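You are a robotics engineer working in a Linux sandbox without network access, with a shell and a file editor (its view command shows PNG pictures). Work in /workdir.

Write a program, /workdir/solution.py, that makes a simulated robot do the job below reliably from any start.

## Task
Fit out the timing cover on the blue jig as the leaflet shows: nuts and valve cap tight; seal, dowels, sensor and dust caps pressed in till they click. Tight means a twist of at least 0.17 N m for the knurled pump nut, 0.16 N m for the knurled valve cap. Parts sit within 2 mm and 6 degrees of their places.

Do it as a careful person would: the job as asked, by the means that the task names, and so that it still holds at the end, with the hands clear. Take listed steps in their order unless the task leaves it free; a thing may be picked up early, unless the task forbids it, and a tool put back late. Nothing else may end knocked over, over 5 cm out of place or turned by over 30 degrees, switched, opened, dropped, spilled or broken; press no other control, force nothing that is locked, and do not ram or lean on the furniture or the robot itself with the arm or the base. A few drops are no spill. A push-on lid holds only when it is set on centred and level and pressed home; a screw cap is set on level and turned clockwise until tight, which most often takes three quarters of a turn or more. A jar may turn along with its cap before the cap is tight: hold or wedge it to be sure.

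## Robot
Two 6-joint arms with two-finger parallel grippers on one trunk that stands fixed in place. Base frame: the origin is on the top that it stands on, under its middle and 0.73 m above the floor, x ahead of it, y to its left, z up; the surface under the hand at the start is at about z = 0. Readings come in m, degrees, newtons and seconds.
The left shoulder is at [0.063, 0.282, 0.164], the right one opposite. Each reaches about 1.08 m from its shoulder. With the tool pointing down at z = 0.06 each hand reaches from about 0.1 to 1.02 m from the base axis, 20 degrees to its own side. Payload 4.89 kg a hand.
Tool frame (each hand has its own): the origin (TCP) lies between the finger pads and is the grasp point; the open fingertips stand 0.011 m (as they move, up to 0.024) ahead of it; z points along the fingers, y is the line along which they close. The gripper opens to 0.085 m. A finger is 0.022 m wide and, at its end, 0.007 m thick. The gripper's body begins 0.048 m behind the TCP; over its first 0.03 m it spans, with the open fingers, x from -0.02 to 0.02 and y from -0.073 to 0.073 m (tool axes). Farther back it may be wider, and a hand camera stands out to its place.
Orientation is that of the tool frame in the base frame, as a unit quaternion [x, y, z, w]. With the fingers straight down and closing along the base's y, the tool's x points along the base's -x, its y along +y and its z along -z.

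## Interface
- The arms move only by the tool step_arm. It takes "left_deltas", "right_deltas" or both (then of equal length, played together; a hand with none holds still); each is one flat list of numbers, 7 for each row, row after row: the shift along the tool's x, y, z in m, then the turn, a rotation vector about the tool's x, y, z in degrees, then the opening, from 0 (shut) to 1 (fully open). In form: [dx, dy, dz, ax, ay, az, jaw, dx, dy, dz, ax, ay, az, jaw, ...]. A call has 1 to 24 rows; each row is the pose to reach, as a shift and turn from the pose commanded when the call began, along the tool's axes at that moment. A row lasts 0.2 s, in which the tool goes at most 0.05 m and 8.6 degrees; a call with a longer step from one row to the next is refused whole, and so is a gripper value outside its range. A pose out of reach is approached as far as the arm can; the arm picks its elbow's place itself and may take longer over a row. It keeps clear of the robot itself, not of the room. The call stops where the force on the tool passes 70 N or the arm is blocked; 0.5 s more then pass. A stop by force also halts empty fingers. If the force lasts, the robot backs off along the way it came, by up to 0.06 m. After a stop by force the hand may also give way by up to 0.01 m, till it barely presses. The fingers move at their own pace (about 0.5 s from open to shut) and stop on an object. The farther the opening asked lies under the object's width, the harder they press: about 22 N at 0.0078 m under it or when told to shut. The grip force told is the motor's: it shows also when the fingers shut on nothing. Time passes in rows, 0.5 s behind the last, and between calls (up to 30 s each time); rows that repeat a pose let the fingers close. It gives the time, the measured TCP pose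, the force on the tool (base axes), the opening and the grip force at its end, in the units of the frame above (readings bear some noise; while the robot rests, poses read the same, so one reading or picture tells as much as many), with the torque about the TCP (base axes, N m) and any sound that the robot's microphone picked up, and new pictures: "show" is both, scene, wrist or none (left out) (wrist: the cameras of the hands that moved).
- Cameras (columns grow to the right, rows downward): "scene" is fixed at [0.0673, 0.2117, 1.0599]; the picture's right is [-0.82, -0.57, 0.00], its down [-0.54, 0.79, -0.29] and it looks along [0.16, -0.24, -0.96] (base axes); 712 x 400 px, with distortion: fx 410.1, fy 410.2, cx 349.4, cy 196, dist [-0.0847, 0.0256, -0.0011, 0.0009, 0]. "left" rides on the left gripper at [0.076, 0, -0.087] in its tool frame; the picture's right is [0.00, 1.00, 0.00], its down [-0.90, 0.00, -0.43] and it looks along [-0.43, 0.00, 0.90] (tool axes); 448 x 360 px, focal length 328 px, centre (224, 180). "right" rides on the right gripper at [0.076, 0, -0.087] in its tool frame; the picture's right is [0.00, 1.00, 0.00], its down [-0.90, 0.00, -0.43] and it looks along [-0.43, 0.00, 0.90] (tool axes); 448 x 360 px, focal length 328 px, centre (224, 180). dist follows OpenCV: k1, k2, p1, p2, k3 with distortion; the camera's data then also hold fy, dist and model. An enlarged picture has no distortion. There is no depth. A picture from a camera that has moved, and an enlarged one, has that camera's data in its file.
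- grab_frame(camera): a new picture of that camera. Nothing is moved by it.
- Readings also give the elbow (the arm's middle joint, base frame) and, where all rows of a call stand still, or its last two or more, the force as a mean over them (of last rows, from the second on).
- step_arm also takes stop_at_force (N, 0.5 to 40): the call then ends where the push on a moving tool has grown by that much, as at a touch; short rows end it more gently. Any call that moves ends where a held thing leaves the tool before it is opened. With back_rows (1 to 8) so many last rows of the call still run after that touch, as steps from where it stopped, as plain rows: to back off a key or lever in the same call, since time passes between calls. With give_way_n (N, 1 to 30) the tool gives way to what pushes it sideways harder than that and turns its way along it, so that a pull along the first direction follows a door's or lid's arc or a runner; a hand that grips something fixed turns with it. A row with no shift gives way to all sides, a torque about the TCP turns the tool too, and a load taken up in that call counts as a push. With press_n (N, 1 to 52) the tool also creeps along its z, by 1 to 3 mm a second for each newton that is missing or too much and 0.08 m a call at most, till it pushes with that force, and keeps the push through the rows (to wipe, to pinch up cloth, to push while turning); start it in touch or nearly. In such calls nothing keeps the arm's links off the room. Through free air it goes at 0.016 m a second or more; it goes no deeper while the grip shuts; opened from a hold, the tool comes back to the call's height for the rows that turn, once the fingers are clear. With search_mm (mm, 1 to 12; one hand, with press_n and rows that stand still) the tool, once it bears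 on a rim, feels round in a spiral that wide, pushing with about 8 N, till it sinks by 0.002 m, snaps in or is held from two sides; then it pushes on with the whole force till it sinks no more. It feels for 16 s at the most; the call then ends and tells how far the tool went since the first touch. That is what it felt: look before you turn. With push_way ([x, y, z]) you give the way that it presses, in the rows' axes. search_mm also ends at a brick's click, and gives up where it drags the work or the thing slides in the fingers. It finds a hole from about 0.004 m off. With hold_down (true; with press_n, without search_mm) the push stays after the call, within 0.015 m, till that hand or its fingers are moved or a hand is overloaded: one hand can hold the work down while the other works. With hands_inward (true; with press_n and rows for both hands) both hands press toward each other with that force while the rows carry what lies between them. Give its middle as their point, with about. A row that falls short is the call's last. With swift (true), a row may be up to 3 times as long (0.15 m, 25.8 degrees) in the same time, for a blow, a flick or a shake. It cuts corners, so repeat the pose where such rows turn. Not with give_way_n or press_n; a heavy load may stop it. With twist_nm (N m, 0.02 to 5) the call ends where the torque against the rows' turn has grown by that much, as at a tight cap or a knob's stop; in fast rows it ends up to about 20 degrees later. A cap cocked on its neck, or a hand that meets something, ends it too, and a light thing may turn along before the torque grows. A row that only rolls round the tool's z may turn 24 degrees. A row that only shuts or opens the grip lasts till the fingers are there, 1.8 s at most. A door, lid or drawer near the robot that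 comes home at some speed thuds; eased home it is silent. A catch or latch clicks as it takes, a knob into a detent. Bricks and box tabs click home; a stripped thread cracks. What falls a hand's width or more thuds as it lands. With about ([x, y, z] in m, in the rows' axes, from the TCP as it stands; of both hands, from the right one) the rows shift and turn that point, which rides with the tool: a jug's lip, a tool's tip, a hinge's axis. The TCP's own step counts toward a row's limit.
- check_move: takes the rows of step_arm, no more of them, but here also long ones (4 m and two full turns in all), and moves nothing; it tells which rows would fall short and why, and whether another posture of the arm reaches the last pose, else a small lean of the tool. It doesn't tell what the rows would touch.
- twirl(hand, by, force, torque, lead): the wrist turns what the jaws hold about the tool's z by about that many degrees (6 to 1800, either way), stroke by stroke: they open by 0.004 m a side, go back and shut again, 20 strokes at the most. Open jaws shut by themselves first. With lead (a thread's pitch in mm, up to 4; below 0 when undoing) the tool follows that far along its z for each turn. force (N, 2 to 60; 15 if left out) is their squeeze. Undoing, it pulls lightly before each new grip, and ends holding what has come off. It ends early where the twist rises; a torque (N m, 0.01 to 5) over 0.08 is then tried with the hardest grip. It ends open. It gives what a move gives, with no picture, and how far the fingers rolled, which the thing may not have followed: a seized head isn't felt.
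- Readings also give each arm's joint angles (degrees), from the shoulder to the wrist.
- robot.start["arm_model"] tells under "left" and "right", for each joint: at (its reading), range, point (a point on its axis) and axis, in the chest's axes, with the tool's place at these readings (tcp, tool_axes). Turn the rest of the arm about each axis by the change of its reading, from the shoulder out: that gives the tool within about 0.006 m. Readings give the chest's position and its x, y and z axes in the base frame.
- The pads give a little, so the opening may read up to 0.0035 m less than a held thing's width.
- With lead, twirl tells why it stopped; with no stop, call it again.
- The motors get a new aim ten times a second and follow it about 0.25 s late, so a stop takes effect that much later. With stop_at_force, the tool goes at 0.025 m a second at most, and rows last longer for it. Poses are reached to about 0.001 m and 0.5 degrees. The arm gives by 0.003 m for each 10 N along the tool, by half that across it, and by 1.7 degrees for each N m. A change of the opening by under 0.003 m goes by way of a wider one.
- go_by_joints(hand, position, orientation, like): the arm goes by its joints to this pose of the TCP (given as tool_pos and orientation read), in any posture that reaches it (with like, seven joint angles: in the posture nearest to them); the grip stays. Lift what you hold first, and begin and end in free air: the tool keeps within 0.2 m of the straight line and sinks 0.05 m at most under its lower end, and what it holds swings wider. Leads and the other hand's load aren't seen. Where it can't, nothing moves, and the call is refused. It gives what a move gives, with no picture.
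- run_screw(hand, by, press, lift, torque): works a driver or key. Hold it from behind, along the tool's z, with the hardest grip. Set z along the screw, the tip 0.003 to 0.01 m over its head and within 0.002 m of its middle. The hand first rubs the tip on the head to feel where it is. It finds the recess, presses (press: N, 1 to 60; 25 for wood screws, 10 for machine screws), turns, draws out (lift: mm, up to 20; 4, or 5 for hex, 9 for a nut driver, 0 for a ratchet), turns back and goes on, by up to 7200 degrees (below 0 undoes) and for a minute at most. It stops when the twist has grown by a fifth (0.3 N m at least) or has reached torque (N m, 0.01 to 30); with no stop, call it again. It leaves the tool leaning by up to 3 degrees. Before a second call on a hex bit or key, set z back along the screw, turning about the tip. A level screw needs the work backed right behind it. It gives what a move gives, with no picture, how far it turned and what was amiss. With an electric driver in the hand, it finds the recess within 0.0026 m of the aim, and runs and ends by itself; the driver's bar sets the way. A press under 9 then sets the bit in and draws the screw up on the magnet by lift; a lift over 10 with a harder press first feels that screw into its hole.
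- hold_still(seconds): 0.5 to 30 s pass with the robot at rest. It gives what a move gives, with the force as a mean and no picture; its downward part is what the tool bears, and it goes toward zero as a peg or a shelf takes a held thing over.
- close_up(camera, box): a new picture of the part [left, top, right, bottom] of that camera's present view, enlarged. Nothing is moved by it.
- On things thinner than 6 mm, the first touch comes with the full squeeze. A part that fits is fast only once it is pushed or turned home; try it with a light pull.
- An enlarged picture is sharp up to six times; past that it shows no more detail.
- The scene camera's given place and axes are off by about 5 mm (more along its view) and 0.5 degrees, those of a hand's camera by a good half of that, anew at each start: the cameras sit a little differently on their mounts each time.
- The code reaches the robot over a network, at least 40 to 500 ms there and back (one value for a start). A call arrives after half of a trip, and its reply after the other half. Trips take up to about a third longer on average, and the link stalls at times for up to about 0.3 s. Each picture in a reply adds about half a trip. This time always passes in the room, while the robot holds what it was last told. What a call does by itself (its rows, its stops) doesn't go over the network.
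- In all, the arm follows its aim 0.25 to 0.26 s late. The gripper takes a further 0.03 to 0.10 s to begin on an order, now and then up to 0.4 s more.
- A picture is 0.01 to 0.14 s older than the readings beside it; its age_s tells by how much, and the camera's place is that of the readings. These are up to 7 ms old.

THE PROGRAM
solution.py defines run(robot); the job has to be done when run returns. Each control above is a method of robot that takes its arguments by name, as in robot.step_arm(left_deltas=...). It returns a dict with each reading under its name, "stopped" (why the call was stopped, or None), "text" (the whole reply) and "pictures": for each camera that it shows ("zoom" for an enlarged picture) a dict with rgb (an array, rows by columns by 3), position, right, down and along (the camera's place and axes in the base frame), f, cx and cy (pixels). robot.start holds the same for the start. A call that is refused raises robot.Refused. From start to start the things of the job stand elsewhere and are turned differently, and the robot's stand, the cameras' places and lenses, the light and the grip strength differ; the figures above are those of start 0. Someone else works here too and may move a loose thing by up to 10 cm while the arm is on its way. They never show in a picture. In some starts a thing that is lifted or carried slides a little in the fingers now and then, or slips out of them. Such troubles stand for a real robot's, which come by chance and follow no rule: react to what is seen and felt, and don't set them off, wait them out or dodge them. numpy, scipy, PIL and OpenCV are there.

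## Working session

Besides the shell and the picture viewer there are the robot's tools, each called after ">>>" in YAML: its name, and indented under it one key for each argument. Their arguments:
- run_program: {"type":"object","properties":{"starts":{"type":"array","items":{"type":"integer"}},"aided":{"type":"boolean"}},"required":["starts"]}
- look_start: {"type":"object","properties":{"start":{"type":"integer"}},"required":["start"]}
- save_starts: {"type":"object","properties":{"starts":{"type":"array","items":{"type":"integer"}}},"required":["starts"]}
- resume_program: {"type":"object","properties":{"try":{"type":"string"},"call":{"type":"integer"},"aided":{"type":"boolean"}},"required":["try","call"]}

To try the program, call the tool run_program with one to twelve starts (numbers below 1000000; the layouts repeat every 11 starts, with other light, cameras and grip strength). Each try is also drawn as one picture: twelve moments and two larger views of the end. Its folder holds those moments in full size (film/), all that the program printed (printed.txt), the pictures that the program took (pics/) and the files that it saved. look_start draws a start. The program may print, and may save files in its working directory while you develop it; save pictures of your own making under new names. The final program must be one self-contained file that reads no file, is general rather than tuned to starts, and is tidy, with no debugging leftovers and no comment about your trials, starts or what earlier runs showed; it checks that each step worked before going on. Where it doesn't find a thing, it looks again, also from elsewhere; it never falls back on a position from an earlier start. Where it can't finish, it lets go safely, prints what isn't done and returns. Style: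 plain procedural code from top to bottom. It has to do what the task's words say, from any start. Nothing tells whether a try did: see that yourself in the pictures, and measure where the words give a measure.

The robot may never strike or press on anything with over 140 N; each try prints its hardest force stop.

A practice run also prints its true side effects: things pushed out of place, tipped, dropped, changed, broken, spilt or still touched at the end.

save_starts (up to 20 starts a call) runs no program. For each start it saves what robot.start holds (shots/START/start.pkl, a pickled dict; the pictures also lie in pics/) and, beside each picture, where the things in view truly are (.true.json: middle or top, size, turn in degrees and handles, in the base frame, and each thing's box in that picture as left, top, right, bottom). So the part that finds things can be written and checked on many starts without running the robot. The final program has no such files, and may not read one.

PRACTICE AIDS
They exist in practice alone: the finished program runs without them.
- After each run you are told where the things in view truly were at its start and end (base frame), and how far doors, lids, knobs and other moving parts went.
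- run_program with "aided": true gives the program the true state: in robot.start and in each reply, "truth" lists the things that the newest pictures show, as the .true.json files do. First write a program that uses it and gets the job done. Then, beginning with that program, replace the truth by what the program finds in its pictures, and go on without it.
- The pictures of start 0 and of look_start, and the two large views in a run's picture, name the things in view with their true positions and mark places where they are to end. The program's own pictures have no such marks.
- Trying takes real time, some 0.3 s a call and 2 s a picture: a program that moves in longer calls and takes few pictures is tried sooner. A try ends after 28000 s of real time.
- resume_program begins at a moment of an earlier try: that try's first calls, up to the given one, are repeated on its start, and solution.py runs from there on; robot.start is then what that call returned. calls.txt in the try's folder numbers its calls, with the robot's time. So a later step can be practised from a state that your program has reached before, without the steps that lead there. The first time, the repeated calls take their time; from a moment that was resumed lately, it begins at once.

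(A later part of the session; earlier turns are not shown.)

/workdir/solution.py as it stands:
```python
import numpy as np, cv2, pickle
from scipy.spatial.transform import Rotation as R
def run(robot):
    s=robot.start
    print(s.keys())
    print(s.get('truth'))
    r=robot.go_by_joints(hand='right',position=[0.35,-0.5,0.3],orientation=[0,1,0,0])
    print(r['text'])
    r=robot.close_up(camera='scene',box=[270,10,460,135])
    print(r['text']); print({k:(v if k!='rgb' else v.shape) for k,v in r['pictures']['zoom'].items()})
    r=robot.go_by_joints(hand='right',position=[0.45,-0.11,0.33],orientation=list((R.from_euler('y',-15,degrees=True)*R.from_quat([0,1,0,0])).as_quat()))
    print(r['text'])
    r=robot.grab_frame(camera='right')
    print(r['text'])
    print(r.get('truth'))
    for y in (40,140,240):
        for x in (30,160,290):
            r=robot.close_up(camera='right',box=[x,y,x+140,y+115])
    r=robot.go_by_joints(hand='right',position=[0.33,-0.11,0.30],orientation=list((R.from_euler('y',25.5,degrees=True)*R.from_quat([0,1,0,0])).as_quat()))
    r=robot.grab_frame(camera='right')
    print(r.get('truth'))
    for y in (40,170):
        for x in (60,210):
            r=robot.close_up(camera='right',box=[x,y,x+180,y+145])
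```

>>> run_program:
  starts: [2]
  aided: true

```text
start 2: the program ran to its end; ended at 11 s after 19 calls; force stops 0; side effects: none; picture: runs/002_start2/film.png
truly, at the start (base frame, m): pump liner middle [0.483, -0.34, 0.022], turned -23.0 degrees; pump rotor middle [0.222, -0.238, 0.034], turned 103.0 degrees; pump flange middle [0.442, -0.56, 0.009], turned -5.0 degrees; chain guide middle [0.281, 0.335, 0.007], turned -139.0 degrees; valve piston middle [0.22, 0.009, 0.033], turned 45.0 degrees; valve spring middle [0.142, -0.152, 0.014], turned -16.0 degrees; crank seal middle [0.431, 0.086, 0.029], turned -124.0 degrees; knurled valve cap middle [0.172, -0.472, 0.013], turned -164.0 degrees; blued dowel middle [0.448, 0.34, 0.013], turned -88.0 degrees; blued dowel middle [0.513, 0.25, 0.013], turned -77.0 degrees; dust cap middle [0.106, 0.078, 0.011], turned 47.0 degrees; dust cap middle [0.124, -0.035, 0.011], turned -99.0 degrees; knurled pump nut middle [0.312, -0.433, 0.028], turned 178.0 degrees; knurled pump nut middle [0.368, -0.418, 0.028], turned -68.0 degrees; leaflet middle [0.637, -0.11, 0.133], turned -90.0 degrees; parts board middle [0.338, 0.2, 0.008], turned -90.0 degrees
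truly, at the end (base frame, m): pump liner middle [0.483, -0.34, 0.022], turned -23.0 degrees; pump rotor middle [0.222, -0.238, 0.034], turned 103.0 degrees; chain guide middle [0.281, 0.335, 0.007], turned -139.0 degrees; valve piston middle [0.22, 0.009, 0.033], turned 45.0 degrees; valve spring middle [0.142, -0.152, 0.014], turned -16.0 degrees; crank seal middle [0.431, 0.086, 0.029], turned -124.0 degrees; knurled valve cap middle [0.172, -0.472, 0.013], turned -164.0 degrees; blued dowel middle [0.448, 0.34, 0.013], turned -88.0 degrees; blued dowel middle [0.513, 0.25, 0.013], turned -77.0 degrees; dust cap middle [0.106, 0.078, 0.011], turned 47.0 degrees; dust cap middle [0.124, -0.035, 0.011], turned -99.0 degrees; knurled pump nut middle [0.312, -0.433, 0.028], turned 178.0 degrees; knurled pump nut middle [0.368, -0.418, 0.028], turned -68.0 degrees; leaflet middle [0.637, -0.11, 0.133], turned -90.0 degrees; parts board middle [0.338, 0.2, 0.008], turned -90.0 degrees; parts board middle [0.367, -0.429, 0.008], turned -89.0 degrees
.42, 0.193, 0.265], 'yaw': -90.0, 'tilt': 0, 'foot_top_z': [0.0, 0.265]}, {'name': 'parts board', 'centre': [0.338, 0.2, 0.008], 'size': [0.16, 0.28, 0.015], 'yaw': -90.0, 'tilt': 0, 'foot_top_z': [0.0, 0.015]}]
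[{'name': 'pump liner', 'centre': [0.483, -0.34, 0.022], 'size': [0.053, 0.053, 0.018], 'yaw': -23.0, 'tilt': 32, 'foot_top_z': [-0.005, 0.049]}, {'name': 'pump rotor', 'centre': [0.222, -0.238, 0.034], 'size': [0.04, 0.039, 0.044], 'yaw': 103.0, 'tilt': 0, 'foot_top_z': [0.012, 0.056]}, {'name': 'pump flange', 'centre': [0.442, -0.56, 0.009], 'size': [0.076, 0.095, 0.018], 'yaw': -5.0, 'tilt': 0, 'foot_top_z': [0.0, 0.018]}, {'name': 'chain guide', 'centre': [0.281, 0.335, 0.007], 'size': [0.025, 0.093, 0.014], 'yaw': -139.0, 'tilt': 0, 'foot_top_z': [0.0, 0.014]}, {'name': 'valve piston', 'centre': [0.22, 0.009, 0.033], 'size': [0.019, 0.019, 0.042], 'yaw': 45.0, 'tilt': 0, 'foot_top_z': [0.012, 0.054]}, {'name': 'valve spring', 'centre': [0.142, -0.152, 0.014], 'size': [0.016, 0.016, 0.028], 'yaw': -16.0, 'tilt': 0, 'foot_top_z': [0.0, 0.028]}, {'name': 'crank seal', 'centre': [0.431, 0.086, 0.029], 'size': [0.083, 0.083, 0.03], 'yaw': -124.0, 'tilt': 2, 'foot_top_z': [0.011, 0.046]}, {'name': 'knurled valve cap', 'centre': [0.172, -0.472, 0.013], 'size': [0.036, 0.036, 0.025], 'yaw': -164.0, 'tilt': 0, 'foot_top_z': [0.0, 0.025]}, {'name': 'blued dowel', 'centre': [0.448, 0.34, 0.013], 'size': [0.012, 0.012, 0.026], 'yaw': -88.0, 'tilt': 0, 'foot_top_z': [0.0, 0.026]}, {'name': 'blued dowel', 'centre': [0.513, 0.25, 0.013], 'size': [0.012, 0.012, 0.026], 'yaw': -77.0, 'tilt': 0, 'foot_top_z': [0.0, 0.026]}, {'name': 'dust cap', 'centre': [0.106, 0.078, 0.011], 'size': [0.021, 0.021, 0.022], 'yaw': 47.0, 'tilt': 0, 'foot_top_z': [0.0, 0.022]}, {'name': 'dust cap', 'centre': [0.124, -0.035, 0.011], 'size': [0.021, 0.021, 0.022], 'yaw': -99.0, 'tilt': 0, 'foot_top_z': [0.0, 0.022]}, {'name': 'knurled pump nut', 'centre': [0.312, -0.433, 0.028], 'size': [0.025, 0.025, 0.026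], 'yaw': 178.0, 'tilt': 0, 'foot_top_z': [0.015, 0.041]}, {'name': 'knurled pump nut', 'centre': [0.368, -0.418, 0.028], 'size': [0.025, 0.025, 0.026], 'yaw': -68.0, 'tilt': 0, 'foot_top_z': [0.015, 0.041]}, {'name': 'leaflet', 'centre': [0.637, -0.11, 0.133], 'size': [0.42, 0.193, 0.265], 'yaw': -90.0, 'tilt': 0, 'foot_top_z': [0.0, 0.265]}, {'name': 'parts board', 'centre': [0.338, 0.2, 0.008], 'size': [0.16, 0.28, 0.015], 'yaw': -90.0, 'tilt': 0, 'foot_top_z': [0.0, 0.015]}]
```

```bash
cd /workdir; ls -R runs; cat runs/002_start2/calls.txt; cut -c1-400 runs/002_start2/printed.txt
```

```text
runs:
002_start2

runs/002_start2:
calls.txt
film
film.png
pics
printed.txt
solution.py

runs/002_start2/film:
00_0s.png
01_0s.png
02_5s.png
03_5s.png
04_5s.png
05_5s.png
06_10s.png
07_10s.png
08_10s.png
09_10s.png
10_11s.png
11_11s.png

runs/002_start2/pics:
000_left.json
000_left.png
000_right.json
000_right.png
000_scene.json
000_scene.png
002_zoom.json
002_zoom.png
004_right.json
004_right.png
005_zoom.json
005_zoom.png
007_zoom.json
007_zoom.png
008_zoom.json
008_zoom.png
009_zoom.json
009_zoom.png
010_zoom.json
010_zoom.png
011_zoom.json
011_zoom.png
012_zoom.json
012_zoom.png
013_zoom.json
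013_zoom.png
014_zoom.json
014_zoom.png
016_right.json
016_right.png
017_zoom.json
017_zoom.png
019_zoom.json
019_zoom.png
020_zoom.json
020_zoom.png
021_zoom.json
021_zoom.png
1 1.9 s go_by_joints
2 2.1 s close_up
3 4.5 s go_by_joints
4 4.7 s grab_frame
5 5.0 s close_up
6 5.4 s close_up
7 5.7 s close_up
8 6.1 s close_up
9 6.4 s close_up
10 6.8 s close_up
11 7.1 s close_up
12 7.4 s close_up
13 7.8 s close_up
14 9.6 s go_by_joints
15 9.8 s grab_frame
16 10.1 s close_up
17 10.5 s close_up
18 10.8 s close_up
19 11.1 s close_up
dict_keys(['stopped', 'text', 't', 'left_tool_pos', 'left_orientation', 'left_contact_force', 'left_torque', 'left_gripper_width', 'left_grasp_force', 'left_joint angles', 'left_elbow', 'right_tool_pos', 'right_orientation', 'right_contact_force', 'right_torque', 'right_gripper_width', 'right_grasp_force', 'right_joint angles', 'right_elbow', 'chest position', 'chest axes', 'truth', 'pictures', 'a
[{'name': 'pump liner', 'centre': [0.483, -0.34, 0.022], 'size': [0.053, 0.053, 0.018], 'yaw': -23.0, 'tilt': 32, 'foot_top_z': [-0.005, 0.049]}, {'name': 'pump rotor', 'centre': [0.222, -0.238, 0.034], 'size': [0.04, 0.039, 0.044], 'yaw': 103.0, 'tilt': 0, 'foot_top_z': [0.012, 0.056]}, {'name': 'pump flange', 'centre': [0.442, -0.56, 0.009], 'size': [0.076, 0.095, 0.018], 'yaw': -5.0, 'tilt': 0,
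t: 1.9
left_tool_pos: [0.5791, 0.3966, 0.3238]
left_orientation: [0.0, 1.0, 0.0, 0.0]
left_contact_force: [-0.1, 0.0, -0.3]
left_torque: [0.01, -0.02, 0.02]
left_gripper_width: 0.0853
left_grasp_force: 0.0
left_joint angles: [-12.4, 1.5, 0.0, 91.9, 93.3, 90.0, -12.4]
left_elbow: [0.0735, 0.4148, 0.5879]
right_tool_pos: [0.3498, -0.5, 0.2999]
right_orientation: [0.0, 1.0, 0.002, 0.002]
right_contact_force: [0.0, -0.7, -0.1]
right_torque: [-0.01, 0.0, 0.04]
right_gripper_width: 0.0849
right_grasp_force: 0.0
right_joint angles: [-42.1, -31.7, 0.0, 119.3, 87.6, 89.8, -42.1]
right_elbow: [-0.1028, -0.2657, 0.5252]
chest position: [-0.0, 0.0002, 0.1641]
chest axes: [[1.0, -0.0001, 0.0], [0.0001, 1.0, 0.0], [0.0, 0.0, 1.0]]
3.11 times; it has an f, cx and cy of its own
{'position': array([ 0.0303, -0.0338,  1.1918]), 'right': array([-0.059 , -0.9983,  0.    ]), 'down': array([-0.9602,  0.0568, -0.2733]), 'along': array([ 0.2728, -0.0161, -0.9619]), 'f': 1487.7, 'cx': 306.7, 'cy': 587.7, 'age_s': 0.126, 'rgb': (398, 712, 3)}
t: 4.5
left_tool_pos: [0.5789, 0.3969, 0.3238]
left_orientation: [0.0, 1.0, 0.0, 0.0]
left_contact_force: [0.4, 1.5, -0.4]
left_torque: [0.03, 0.0, 0.0]
left_gripper_width: 0.0853
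left_grasp_force: 0.0
left_joint angles: [-12.4, 1.5, 0.0, 91.9, 93.3, 90.0, -12.4]
left_elbow: [0.0706, 0.4177, 0.5864]
right_tool_pos: [0.4501, -0.1097, 0.3297]
right_orientation: [0.002, 0.991, -0.003, 0.13]
right_contact_force: [0.4, 0.8, -0.2]
right_torque: [-0.04, 0.01, 0.01]
right_gripper_width: 0.0849
right_grasp_force: 0.0
right_joint angles: [26.3, -7.4, 0.0, 104.1, 110.0, 96.9, 25.7]
right_elbow: [0.0072, -0.4407, 0.5837]
chest position: [-0.0, 0.0002, 0.1641]
chest axes: [[1.0, 0.0001, 0.0], [-0.0001, 1.0, 0.0], [0.0, 0.0, 1.0]]
taken
[{'name': 'pump liner', 'centre': [0.483, -0.34, 0.022], 'size': [0.053, 0.053, 0.018], 'yaw': -23.0, 'tilt': 32, 'foot_top_z': [-0.005, 0.049]}, {'name': 'pump rotor', 'centre': [0.222, -0.238, 0.034], 'size': [0.04, 0.039, 0.044], 'yaw': 103.0, 'tilt': 0, 'foot_top_z': [0.012, 0.056]}, {'name': 'pump flange', 'centre': [0.442, -0.56, 0.009], 'size': [0.076, 0.095, 0.018], 'yaw': -5.0, 'tilt': 0,
[{'name': 'pump liner', 'centre': [0.483, -0.34, 0.022], 'size': [0.053, 0.053, 0.018], 'yaw': -23.0, 'tilt': 32, 'foot_top_z': [-0.005, 0.049]}, {'name': 'pump rotor', 'centre': [0.222, -0.238, 0.034], 'size': [0.04, 0.039, 0.044], 'yaw': 103.0, 'tilt': 0, 'foot_top_z': [0.012, 0.056]}, {'name': 'pump flange', 'centre': [0.442, -0.56, 0.009], 'size': [0.076, 0.095, 0.018], 'yaw': -5.0, 'tilt': 0,
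```

View /workdir/runs/002_start2/film.png

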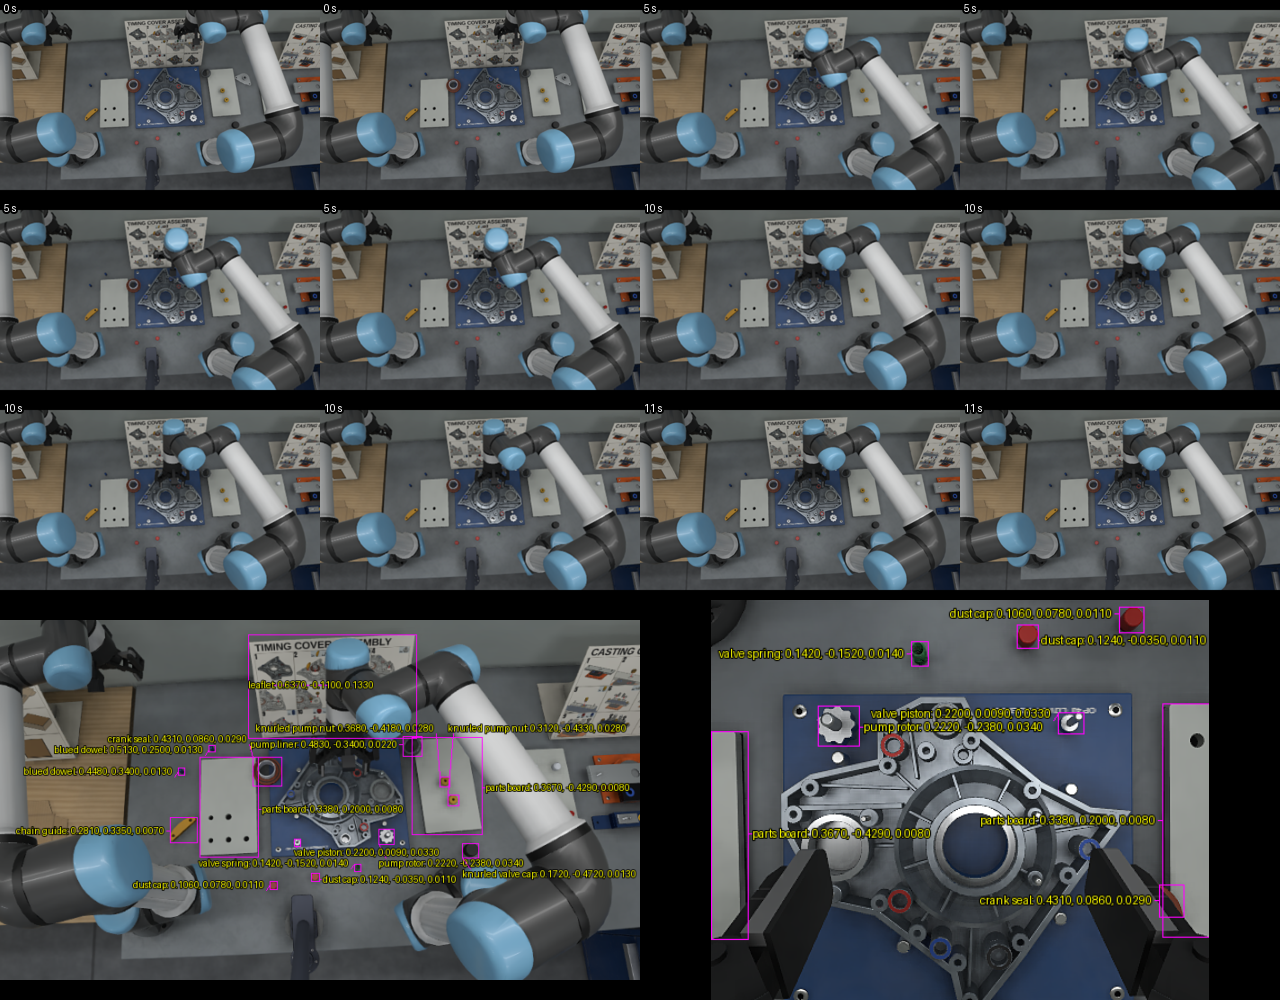

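```bash
cd /workdir; python3 -c "
import cv2,numpy as np
p='runs/002_start2/pics/'
ims=[cv2.imread(p+'%03d_zoom.png'%i) for i in [5,7,8,9,10,11,12,13,14]]
print([i.shape for i in ims])
m=np.vstack([np.hstack(ims[3*r:3*r+3]) for r in range(3)])[::-1,::-1]
cv2.imwrite('pics/leaf.png',m)
ims=[cv2.imread(p+'%03d_zoom.png'%i) for i in [17,19,20,21]]
m=np.vstack([np.hstack(ims[2*r:2*r+2]) for r in range(2)])[::-1,::-1]
cv2.imwrite('pics/cov.png',m)
"; cat runs/002_start2/pics/005_zoom.json runs/002_start2/pics/004_right.json
```

```text
[(360, 448, 3), (360, 448, 3), (360, 448, 3), (360, 448, 3), (360, 448, 3), (360, 448, 3), (360, 448, 3), (360, 448, 3), (360, 448, 3)]
{"position": [0.3534, -0.1085, 0.3932], "right": [0.0023, 1.0, -0.0016], "down": [0.76, -0.0007, 0.6498], "along": [0.6498, -0.0027, -0.76], "f": 1025.8, "cx": 612.2, "cy": 438.3, "age_s": 0.129}{"position": [0.3534, -0.1084, 0.3933], "right": [0.0028, 1.0, -0.0023], "down": [0.76, -0.0006, 0.6498], "along": [0.6498, -0.0036, -0.76], "f": 327.7, "cx": 224.0, "cy": 180.0, "age_s": 0.133}
```

View /workdir/pics/leaf.png

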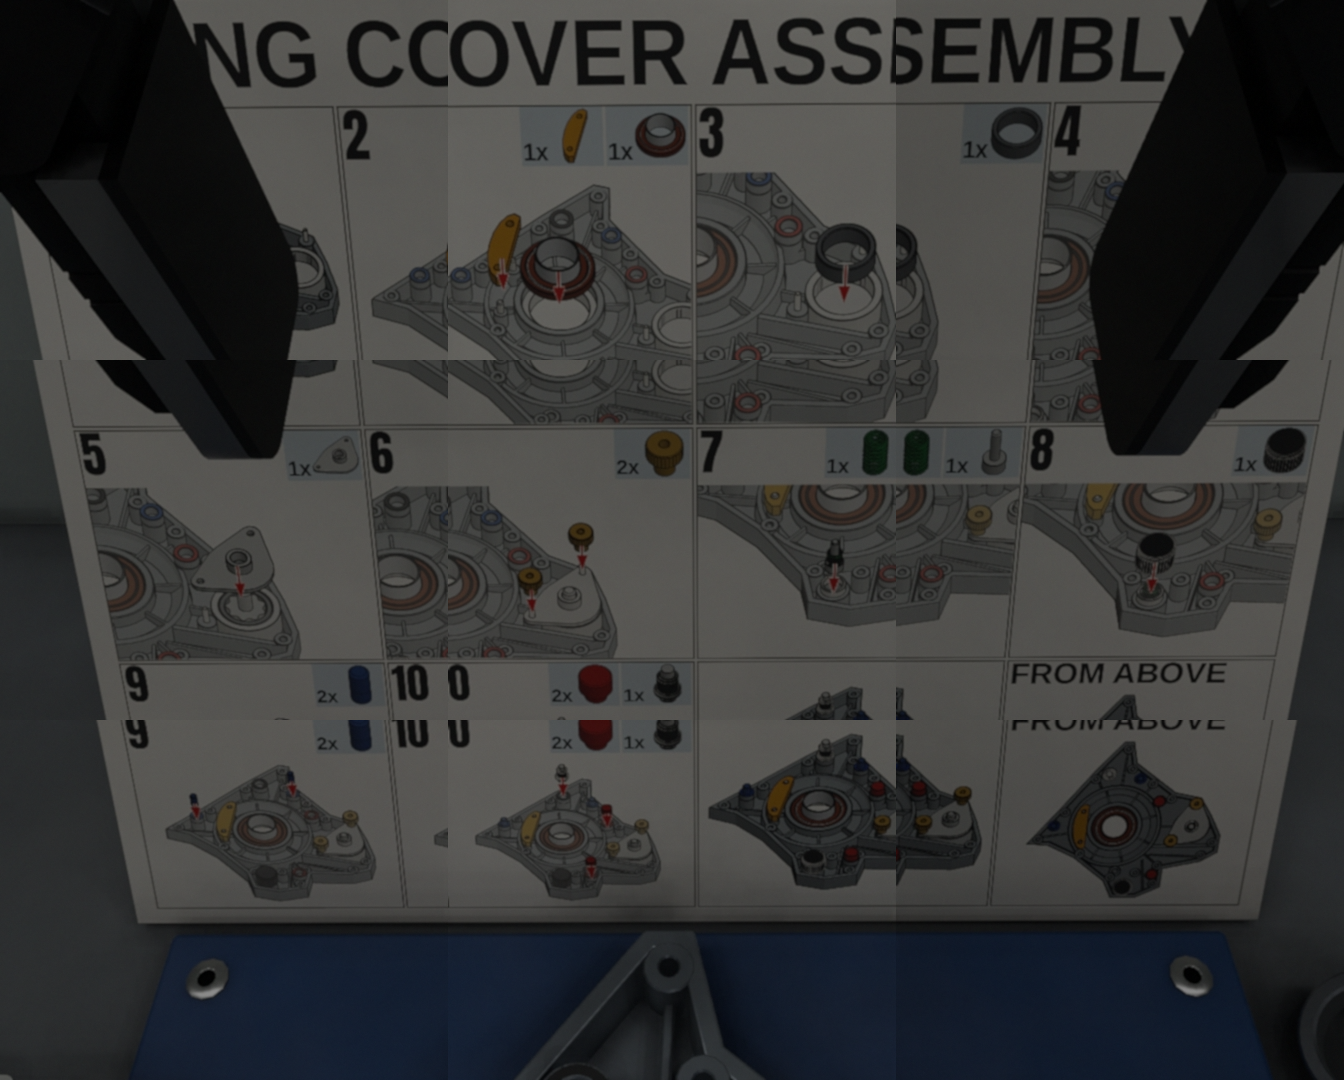

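View /workdir/runs/002_start2/pics/002_zoom.png

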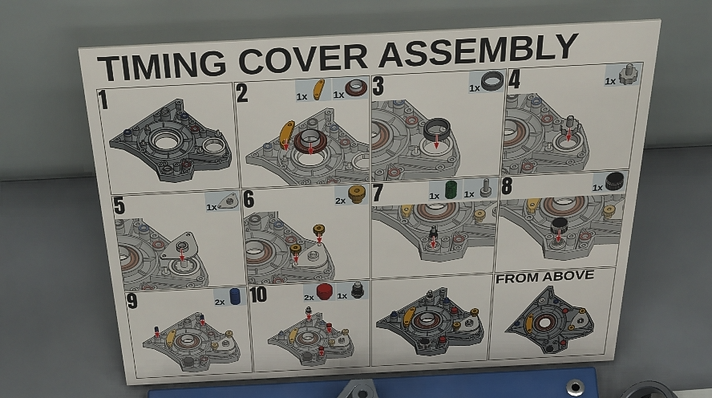

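View /workdir/pics/cov.png

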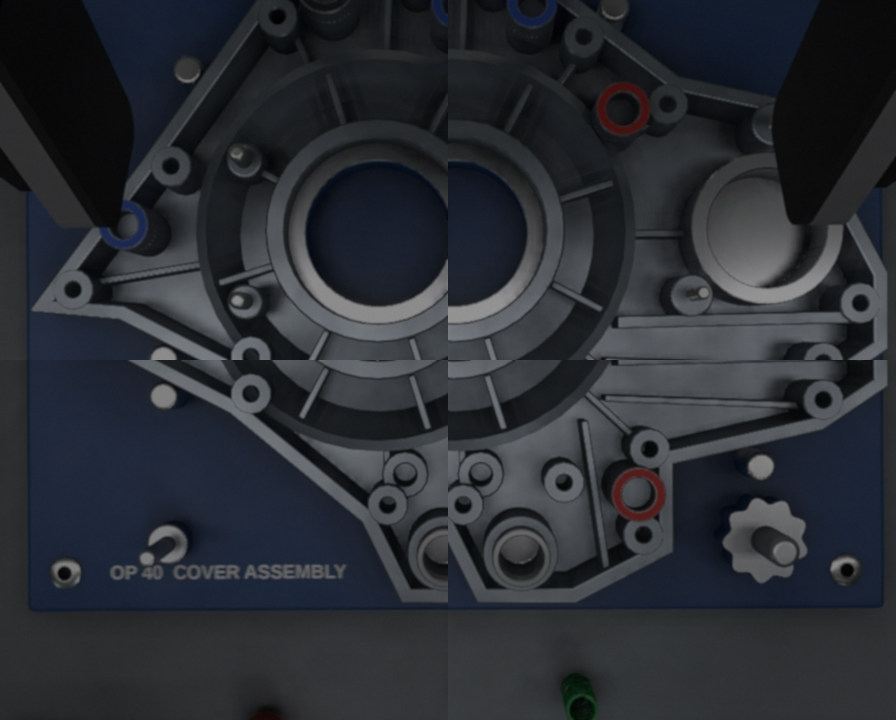

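```bash
cd /workdir; python3 -c "
import cv2,numpy as np,pickle
S=[pickle.load(open(f'shots/{i}/start.pkl','rb')) for i in range(20)]
ims=[]
for i,s in enumerate(S):
    print(i,s['left_tool_pos'],s['right_tool_pos'],s['left_orientation'],s['right_orientation'],[ (s['pictures'][c]['f'],s['pictures'][c].get('dist'),int(s['pictures'][c]['rgb'].mean())) for c in ('left','right')], s['pictures']['scene']['position'], s['chest position'])
    im=cv2.resize(s['pictures']['right']['rgb'][:,:,::-1],None,fx=.6,fy=.6,interpolation=cv2.INTER_AREA); cv2.putText(im,str(i),(5,20),0,.7,(0,255,0),2); ims.append(im)
cv2.imwrite('pics/w.png',np.vstack([np.hstack(ims[5*r:5*r+5]) for r in range(4)]))
"; MUJOCO_GL=osmesa python3 -c "
import mujoco; print(mujoco.__version__)
m=mujoco.MjModel.from_xml_string('<mujoco><worldbody><geom size=\".1\"/></worldbody></mujoco>'); r=mujoco.Renderer(m); print('ok')" 2>&1 | tail -2
```

```text
0 [0.4776, 0.2946, 0.3665] [0.5324, -0.1771, 0.2824] [0.0, 1.0, 0.0, 0.0] [0.0, 1.0, 0.0, 0.0] [(327.7, None, 98), (327.7, None, 91)] [0.0673 0.2117 1.0599] [-0.0001, -0.0, 0.1638]
1 [0.1538, 0.7959, 0.3501] [0.3851, 0.0513, 0.3454] [0.0, 1.0, 0.0, 0.0] [0.0, 1.0, 0.0, 0.0] [(327.7, None, 98), (327.7, None, 110)] [-0.0619  1.4569  0.3897] [-0.0002, -0.0001, 0.1643]
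2 [0.579, 0.3967, 0.3238] [0.5236, -0.2018, 0.3649] [0.0, 1.0, 0.0, 0.0] [0.0, 1.0, 0.0, 0.0] [(327.7, None, 75), (327.7, None, 40)] [ 0.0303 -0.0338  1.1918] [-0.0, 0.0002, 0.1641]
3 [0.678, 0.2871, 0.2809] [0.3786, -0.6664, 0.3804] [0.0, 1.0, 0.0, 0.0] [0.0, 1.0, 0.0, 0.0] [(327.7, None, 101), (327.7, None, 101)] [-0.2818 -0.9779  0.4657] [-0.0, -0.0, 0.1638]
4 [0.5573, 0.3747, 0.3081] [0.5312, -0.181, 0.323] [0.0, 1.0, 0.0, 0.0] [0.0, 1.0, 0.0, 0.0] [(327.7, None, 89), (327.7, None, 94)] [0.0264 0.7672 0.6054] [0.0002, 0.0002, 0.1639]
5 [0.6623, 0.4212, 0.3117] [0.3902, -0.6635, 0.3473] [0.0, 1.0, 0.0, 0.0] [0.0, 1.0, 0.0, 0.0] [(327.7, None, 80), (327.7, None, 85)] [ 6.0000e-04 -2.3600e-01  1.2611e+00] [0.0002, 0.0002, 0.1639]
6 [0.4005, 0.4654, 0.3354] [0.3884, -0.0063, 0.3655] [0.0, 1.0, 0.0, 0.0] [0.0, 1.0, 0.0, 0.0] [(327.7, None, 95), (327.7, None, 104)] [-0.0576 -0.8712  0.4707] [-0.0001, 0.0, 0.1642]
7 [0.487, 0.3864, 0.3384] [0.5596, -0.0352, 0.3079] [0.0, 1.0, 0.0, 0.0] [0.0, 1.0, 0.001, 0.0] [(327.7, None, 88), (327.7, None, 89)] [ 0.11   -0.9323  0.4006] [0.0001, -0.0, 0.1641]
8 [0.525, 0.4775, 0.3531] [0.5421, -0.1452, 0.3502] [0.0, 1.0, 0.0, 0.0] [0.0, 1.0, 0.0, 0.0] [(327.7, None, 79), (327.7, None, 97)] [-0.0054 -0.0901  1.194 ] [0.0001, -0.0, 0.164]
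9 [0.4261, 0.4765, 0.3674] [0.3879, 0.0184, 0.3611] [0.0, 1.0, 0.0, 0.0] [0.0, 1.0, 0.0, 0.0] [(327.7, None, 86), (327.7, None, 89)] [-0.0065 -0.7642  0.5204] [0.0, 0.0001, 0.164]
10 [0.5658, 0.3445, 0.293] [0.542, -0.1451, 0.3696] [0.0, 1.0, 0.0, 0.0] [0.0, 1.0, 0.0, 0.0] [(327.7, None, 97), (327.7, None, 102)] [0.0342 0.0584 1.1686] [-0.0, 0.0, 0.1641]
11 [0.5773, 0.292, 0.2915] [0.5294, -0.1852, 0.2861] [0.0, 1.0, 0.0, 0.0] [0.0, 1.0, 0.0, 0.0] [(327.7, None, 78), (327.7, None, 91)] [-0.0997 -0.0131  0.8383] [-0.0001, -0.0, 0.1639]
12 [0.151, 0.7935, 0.36] [0.3841, 0.0581, 0.2867] [0.0, 1.0, 0.0, 0.0] [0.0, 1.0, 0.0, 0.0] [(327.7, None, 105), (327.7, None, 88)] [-0.1082  0.048   0.8468] [0.0001, 0.0001, 0.164]
13 [0.495, 0.2643, 0.3721] [0.3967, -0.6399, 0.3795] [0.0, 1.0, 0.0, 0.0] [0.0, 1.0, 0.0, 0.0] [(327.7, None, 87), (327.7, None, 106)] [ 0.0047 -0.186   1.1553] [0.0002, 0.0, 0.1639]
14 [0.5732, 0.3068, 0.3245] [0.3788, -0.6665, 0.3715] [0.0, 1.0, 0.0, 0.0] [0.0, 1.0, 0.0, 0.0] [(327.7, None, 89), (327.7, None, 94)] [-0.5887 -1.1846  0.5493] [-0.0001, -0.0001, 0.1639]
15 [0.6453, 0.4427, 0.2978] [0.5539, -0.0906, 0.3185] [0.0, 1.0, 0.0, 0.0] [0.0, 1.0, 0.0, 0.0] [(327.7, None, 77), (327.7, None, 92)] [-0.2512 -1.1027  0.9385] [-0.0001, -0.0001, 0.164]
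16 [0.5754, 0.3107, 0.2741] [0.39, -0.6627, 0.341] [0.0, 1.0, 0.0, 0.0] [0.0, 1.0, 0.0, 0.0] [(327.7, None, 88), (327.7, None, 99)] [-0.0054 -0.2201  1.1694] [0.0001, -0.0, 0.1642]
17 [0.4095, 0.5112, 0.3227] [0.4741, 0.0234, 0.2986] [0.0, 1.0, 0.0, 0.0] [-0.001, 1.0, 0.0, 0.0] [(327.7, None, 83), (327.7, None, 95)] [-0.0748  0.1558  1.1203] [0.0, -0.0, 0.1641]
18 [0.5411, 0.4224, 0.3747] [0.5597, -0.04, 0.3327] [0.0, 1.0, 0.0, 0.0] [0.0, 1.0, 0.0, 0.0] [(327.7, None, 87), (327.7, None, 85)] [ 0.0251 -0.9028  0.5784] [0.0, 0.0001, 0.1641]
19 [0.5033, 0.3273, 0.3472] [0.5561, -0.0744, 0.2689] [0.0, 1.0, 0.0, 0.0] [0.0, 1.0, 0.0, 0.0] [(327.7, None, 108), (327.7, None, 114)] [0.0666 0.1843 1.1736] [-0.0001, -0.0001, 0.1639]
                                        ^^^^^^^^^^^^^^^^
AttributeError: 'NoneType' object has no attribute 'glGetError'
```

View /workdir/pics/w.png

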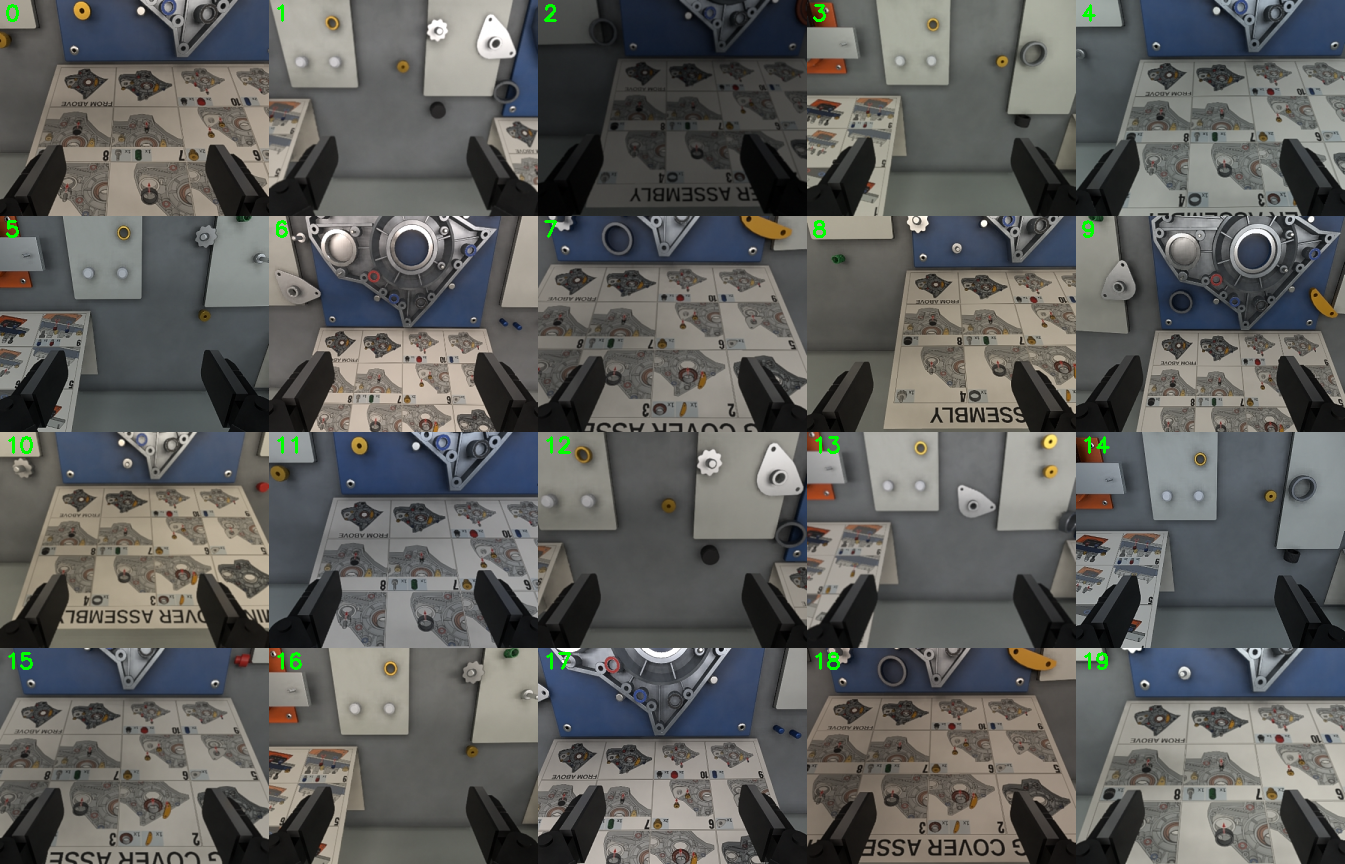

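```bash
mkdir -p /workdir/dev /workdir/src; cd /workdir; cat > dev/kin.py <<'EOF'
import math
import cv2
import numpy as np
from scipy.spatial.transform import Rotation
X, Y, Z = np.eye(3)
MIRROR = {"right": np.eye(4), "left": np.diag([1.0, -1.0, 1.0, 1.0])}
SHOULDER = np.array([0.06, -0.42, 0.164])
UPPER_ARM, FOREARM, WRIST_ASIDE, WRIST_AHEAD, TOOL_LENGTH = 0.425, 0.392, 0.134, 0.1, 0.242
LIM = np.radians([[-170,170],[-95,112],[2,164],[-66,273],[-170,170],[-175,175]])
def unit(v): return np.asarray(v,float)/np.linalg.norm(v)
def turn(axis,deg): return Rotation.from_rotvec(unit(axis)*math.radians(deg)).as_matrix()
def pose(p=(0,0,0),r=np.eye(3)):
    T=np.eye(4);T[:3,:3]=r;T[:3,3]=p;return T
inv=np.linalg.inv
def fk(hand,q):
    fwd=np.array([math.cos(q[0]),math.sin(q[0]),0]);lat=np.cross(Z,fwd)
    e=SHOULDER+UPPER_ARM*(math.sin(q[1])*fwd+math.cos(q[1])*Z)
    w1=e+FOREARM*(math.sin(q[1]+q[2])*fwd+math.cos(q[1]+q[2])*Z)
    a=q[1]+q[2]-q[3]
    d=math.cos(a)*fwd-math.sin(a)*Z; n=np.cross(lat,d)
    w3=w1+WRIST_ASIDE*lat+WRIST_AHEAD*d
    z=math.sin(q[4])*n+math.cos(q[4])*lat
    x=-d*math.cos(q[5])-np.cross(z,d)*math.sin(q[5])
    return MIRROR[hand]@pose(w3+TOOL_LENGTH*z,np.column_stack([x,np.cross(z,x),z]))@MIRROR[hand]
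def ik(hand,T,flip=1):
    T=MIRROR[hand]@T@MIRROR[hand]
    x,z=T[:3,0],T[:3,2]
    w=T[:3,3]-TOOL_LENGTH*z-SHOULDER
    r=math.hypot(w[0],w[1])
    if r<WRIST_ASIDE+.01: return None
    q0=math.atan2(w[1],w[0])-math.asin(WRIST_ASIDE/r)
    fwd=np.array([math.cos(q0),math.sin(q0),0]);lat=np.cross(Z,fwd)
    q4=flip*math.acos(np.clip(z@lat,-.9999,.9999))
    n=(z-math.cos(q4)*lat)/math.sin(q4)
    a=math.atan2(-n@fwd,-n[2]); d=math.cos(a)*fwd-math.sin(a)*Z
    q5=math.atan2(-np.cross(z,d)@x,-d@x)
    w=w-WRIST_AHEAD*d
    u,v=w@fwd,w[2]
    c=(u*u+v*v-UPPER_ARM**2-FOREARM**2)/(2*UPPER_ARM*FOREARM)
    if abs(c)>1: return None
    q2=math.acos(c); q1=math.atan2(u,v)-math.atan2(FOREARM*math.sin(q2),UPPER_ARM+FOREARM*c)
    q3=(q1+q2-a-LIM[3,0])%(2*math.pi)+LIM[3,0]
    q=np.array([q0,q1,q2,q3,q4,q5])
    return q if (q>LIM[:,0]).all() and (q<LIM[:,1]).all() else None
def tool(r,hand): return pose(r[hand+'_tool_pos'],Rotation.from_quat(r[hand+'_orientation']).as_matrix())
def joints(r,hand): return np.radians(np.delete(r[hand+'_joint angles'],2))
def campose(p): return pose(p['position'],np.column_stack([p['right'],p['down'],p['along']]))
CAM=pose([0.0765,0,-0.0868],np.column_stack([[0,1,0],[-0.9023,0,-0.4311],[-0.4311,0,0.9023]]))
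EOF
cat > dev/rec.py <<'EOF'
import pickle, time
class Rec:
    def __init__(s,robot):
        s.r=robot; s.start=robot.start; s.Refused=robot.Refused; s.log=[('start',{},robot.start,0)]
    def __getattr__(s,n):
        f=getattr(s.r,n)
        def g(**k):
            t=time.time(); r=f(**k); s.log.append((n,k,r,time.time()-t)); return r
        return g
    def save(s): pickle.dump(s.log,open('log.pkl','wb'))
EOF
cat > dev/collect1.py <<'EOF'
def go(robot,hand,T):
    q=ik(hand,T)
    if q is None or q[2]>math.radians(150): print('no ik',T[:3,3]); return None
    try:
        r=robot.go_by_joints(hand=hand,position=T[:3,3].tolist(),orientation=Rotation.from_matrix(T[:3,:3]).as_quat().tolist(),like=np.insert(np.degrees(q),2,0).tolist())
    except robot.Refused as e:
        print('refused',e); return None
    if r['stopped']: print(r['stopped'])
    return robot.hold_still(seconds=0.5)
def view(target,yaw,pitch,dist):
    # camera on the axis through target, pitch from vertical
    Rt=turn(Z,yaw)@turn(Y,25.54-pitch)@np.diag([-1.,1,-1])
    C=pose((0,0,0),Rt)@CAM
    return pose(np.array(target)-dist*C[:3,2]-C[:3,3],Rt)
def zoom(robot,hand,r,pt,size):
    C=tool(r,hand)@CAM; p=inv(C)@np.append(pt,1)
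    u,v=224+327.7*p[0]/p[2],180+327.7*p[1]/p[2]; h=max(30,min(180,327.7*size/2/p[2])); w=h*448/360
    u=min(max(u,w),448-w); v=min(max(v,h),360-h)
    return robot.close_up(camera=hand,box=[int(round(x)) for x in (u-w,v-h,u+w,v+h)])
def run(robot):
    robot=Rec(robot); t0=time.time(); print('begin',t0)
    try:
        main(robot)
    finally:
        robot.save(); print('end',time.time(),time.time()-t0)
def main(robot):
    things={}
    def note(r):
        for t in r.get('truth') or []: things[(t['name'],tuple(t['centre']))]=t
    note(robot.start)
    jy=[t for t in things.values() if t['name']=='leaflet'][0]['centre'][1]
    go(robot,'left',pose([.3,.65,.35],np.diag([-1.,1,-1])))
    c=np.array([.36,jy-.01,.04])
    for yaw,pitch,dist in [(0,0,.42),(0,25,.40),(90,25,.38),(150,15,.38),(-90,20,.38),(45,45,.36)]:
        r=go(robot,'right',view(c,yaw,pitch,dist))
        if r is None: continue
        note(robot.grab_frame(camera='right'))
        for d in [(.07,0),(0,-.11),(-.11,-.04),(0,.09)]:
            zoom(robot,'right',r,c+[d[0],d[1],0],.15)
    for hand in ('right','left'):
        for y in ((-.3,) if hand=='right' else (.33,.05)):
          for x in (.4,.15):
            r=go(robot,hand,view([x,jy+y,0],0,0 if x>.3 else -15,.5))
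            if r: note(robot.grab_frame(camera=hand))
        done=set()
        for t in list(things.values()):
            if t['name'] in done or t['name'] in('leaflet','parts board','centring ring','nylon finger pad'): continue
            p=np.array(t['centre'])
            if (p[1]>jy)!=(hand=='left'): continue
            done.add(t['name'])
            b=SHOULDER*[1,1 if hand=='right' else -1,1]
            yaw=math.degrees(math.atan2(p[1]-b[1],p[0]-b[0]))
            for dy,pitch in [(0,0),(90,35),(-90,55) ]:
                T=view(p,yaw+dy*(1 if hand=='right' else -1),pitch,.27)
                if T[0,3]>.47 and abs(T[1,3]-jy)<.3: continue
                r=go(robot,hand,T)
                if r:
                    zoom(robot,hand,r,p,max(t['size'])*1.3); robot.log[-1][1]['thing']=t
        go(robot,hand,pose([.3,.65*(1 if hand=='left' else -1),.35],np.diag([-1.,1,-1])))
EOF
cat dev/kin.py dev/rec.py dev/collect1.py > solution.py
python3 -c "
import sys; sys.path.insert(0,'dev')
from kin import *
import pickle
np.set_printoptions(precision=4,suppress=True,linewidth=150)
A=[]
for i in range(20):
    s=pickle.load(open(f'shots/{i}/start.pkl','rb'))
    for h in ('left','right'):
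        T=tool(s,h); 
        if i<3: print(fk(h,joints(s,h))[:3,3]-T[:3,3], np.degrees(ik(h,T)-joints(s,h)))
        A.append(inv(T)@campose(s['pictures'][h]))
print(np.mean(A,0),np.std(A,0))
"
```

```text
[-0.0002  0.0001 -0.0005] [ 0.0163 -0.0274 -0.0321  0.0406  0.      0.0163]
[-0.0003 -0.0001 -0.0005] [-0.0001 -0.0272 -0.0167  0.0561  0.     -0.0001]
[ 0.0002 -0.0004 -0.0004] [-0.0239 -0.0032 -0.0279  0.0689  0.     -0.0239]
[-0.0006 -0.0001  0.0001] [-0.0328  0.0514 -0.0408  0.0106  0.     -0.0328]
[ 0.0001  0.0002 -0.0004] [ 0.0233 -0.0677  0.0412  0.0735  0.      0.0233]
[-0.0002  0.0005 -0.0001] [-0.0558 -0.001  -0.0178 -0.0187  0.     -0.0558]
[[-0.0001 -0.9028 -0.43    0.0764]
 [ 1.     -0.0002  0.0001 -0.0001]
 [-0.0001 -0.43    0.9028 -0.0866]
 [ 0.      0.      0.      1.    ]] [[0.0007 0.0004 0.0008 0.0004]
 [0.     0.0009 0.001  0.0005]
 [0.0011 0.0008 0.0004 0.0003]
 [0.     0.     0.     0.    ]]
```

>>> run_program:
  starts: [17,9]
  aided: true

```text
start 17: the program ran to its end; ended at 262 s after 174 calls; force stops 0; side effects: none; picture: runs/003_start17/film.png
truly, at the start (base frame, m): pump liner middle [0.198, -0.251, 0.02], turned -142.0 degrees; pump rotor middle [0.315, -0.31, 0.037], turned 126.0 degrees; pump flange middle [0.435, -0.244, 0.024], turned -4.0 degrees; chain guide middle [0.272, 0.441, 0.007], turned -38.0 degrees; valve piston middle [0.331, -0.22, 0.021], turned -143.0 degrees; valve spring middle [0.155, -0.171, 0.014], turned 95.0 degrees; crank seal middle [0.25, 0.161, 0.027], turned -163.0 degrees; knurled valve cap middle [0.229, -0.144, 0.025], turned 91.0 degrees; blued dowel middle [0.529, 0.272, 0.013], turned 7.0 degrees; blued dowel middle [0.519, 0.236, 0.013], turned -87.0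 degrees; dust cap middle [0.055, 0.102, 0.011], turned 49.0 degrees; dust cap middle [0.521, 0.337, 0.011], turned -149.0 degrees; knurled pump nut middle [0.313, -0.419, 0.013], turned -37.0 degrees; knurled pump nut middle [0.386, -0.442, 0.013], turned -63.0 degrees; leaflet middle [0.637, -0.01, 0.133], turned -90.0 degrees; parts board middle [0.338, 0.3, 0.008], turned -90.0 degrees
truly, at the end (base frame, m): pump liner middle [0.198, -0.251, 0.02], turned -142.0 degrees; pump rotor middle [0.315, -0.31, 0.037], turned 126.0 degrees; pump flange middle [0.435, -0.244, 0.024], turned -4.0 degrees; chain guide middle [0.272, 0.441, 0.007], turned -38.0 degrees; valve piston middle [0.331, -0.22, 0.021], turned -143.0 degrees; valve spring middle [0.155, -0.171, 0.014], turned 95.0 degrees; crank seal middle [0.25, 0.161, 0.027], turned -163.0 degrees; crank sensor middle [0.055, 0.293, 0.022], turned 155.0 degrees; knurled valve cap middle [0.229, -0.144, 0.025], turned 91.0 degrees; blued dowel middle [0.529, 0.272, 0.013], turned 7.0 degrees; blued dowel middle [0.519, 0.236, 0.013], turned -87.0 degrees; dust cap middle [0.055, 0.102, 0.011], turned 49.0 degrees; dust cap middle [0.521, 0.337, 0.011], turned -149.0 degrees; knurled pump nut middle [0.313, -0.419, 0.013], turned -37.0 degrees; knurled pump nut middle [0.386, -0.442, 0.013], turned -63.0 degrees; red air coupling middle [0.253, -0.67, 0.022], turned 90.0 degrees
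begin 1797946579.9938934
no ik [0.12007895 0.29043784 0.17013089]
end 1797946906.241455 326.2475621700287

start 9: the program ran to its end; ended at 242 s after 170 calls; force stops 0; side effects: none; picture: runs/003_start9/film.png
truly, at the start (base frame, m): pump liner middle [0.457, -0.047, 0.021], turned 23.0 degrees; pump rotor middle [0.236, -0.264, 0.022], turned -46.0 degrees; pump flange middle [0.413, -0.183, 0.024], turned 78.0 degrees; chain guide middle [0.464, 0.274, 0.02], turned 137.0 degrees; valve piston middle [0.227, 0.052, 0.038], turned 125.0 degrees; valve spring middle [0.288, -0.197, 0.029], turned 151.0 degrees; crank seal middle [0.443, 0.45, 0.03], turned 25.0 degrees; crank sensor middle [0.158, 0.261, 0.022], turned 45.0 degrees; blued dowel middle [0.331, 0.502, 0.013], turned -58.0 degrees; blued dowel middle [0.107, 0.085, 0.013], turned 137.0 degrees; dust cap middle [0.093, 0.143, 0.011], turned -45.0 degrees; dust cap middle [0.134, -0.041, 0.011], turned 150.0 degrees; knurled pump nut middle [0.209, -0.007, 0.025], turned 102.0 degrees; knurled pump nut middle [0.438, -0.358, 0.013], turned 29.0 degrees; leaflet middle [0.637, 0.09, 0.133], turned -90.0 degrees; parts board middle [0.35, 0.394, 0.008], turned -92.0 degrees
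truly, at the end (base frame, m): pump liner middle [0.457, -0.047, 0.021], turned 23.0 degrees; pump flange middle [0.413, -0.183, 0.024], turned 78.0 degrees; valve piston middle [0.227, 0.052, 0.038], turned 125.0 degrees; crank sensor middle [0.158, 0.261, 0.022], turned 45.0 degrees; knurled valve cap middle [0.141, -0.131, 0.013], turned 171.0 degrees; blued dowel middle [0.107, 0.085, 0.013], turned 137.0 degrees; dust cap middle [0.093, 0.143, 0.011], turned -45.0 degrees; dust cap middle [0.134, -0.041, 0.011], turned 150.0 degrees; knurled pump nut middle [0.209, -0.007, 0.025], turned 102.0 degrees; knurled pump nut middle [0.438, -0.358, 0.013], turned 29.0 degrees; red air coupling middle [0.253, -0.57, 0.022], turned 90.0 degrees; nylon finger pad middle [0.398, -0.56, 0.026], turned 90.0 degrees; part sensor middle [0.253, -0.525, 0.019], turned 90.0 degrees; gripper body middle [0.228, -0.78, 0.032], turned -90.0 degrees; parts board middle [0.338, -0.525, 0.008], turned -90.0 degrees; centring ring middle [0.323, -0.485, 0.021], turned 90.0 degrees
begin 1797946581.6403534
refused it found no way there; nothing moved
refused it found no way there; nothing moved
refused it found no way there; nothing moved
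refused it found no way there; nothing moved
refused it found no way there; nothing moved
end 1797946887.8826818 306.242329120636
```

```bash
cd /workdir; ls runs runs/*17; cat runs/*start17/printed.txt runs/*start9/printed.txt; df -h .
```

```text
runs:
002_start2
003_start17
003_start9

runs/003_start17:
calls.txt
film
film.png
log.pkl
pics
printed.txt
solution.py
begin 1797946579.9938934
no ik [0.12007895 0.29043784 0.17013089]
end 1797946906.241455 326.2475621700287
begin 1797946581.6403534
refused it found no way there; nothing moved
refused it found no way there; nothing moved
refused it found no way there; nothing moved
refused it found no way there; nothing moved
refused it found no way there; nothing moved
end 1797946887.8826818 306.242329120636
Filesystem      Size  Used Avail Use% Mounted on
/dev/vda        252G  1.5G   80G   2% /
```

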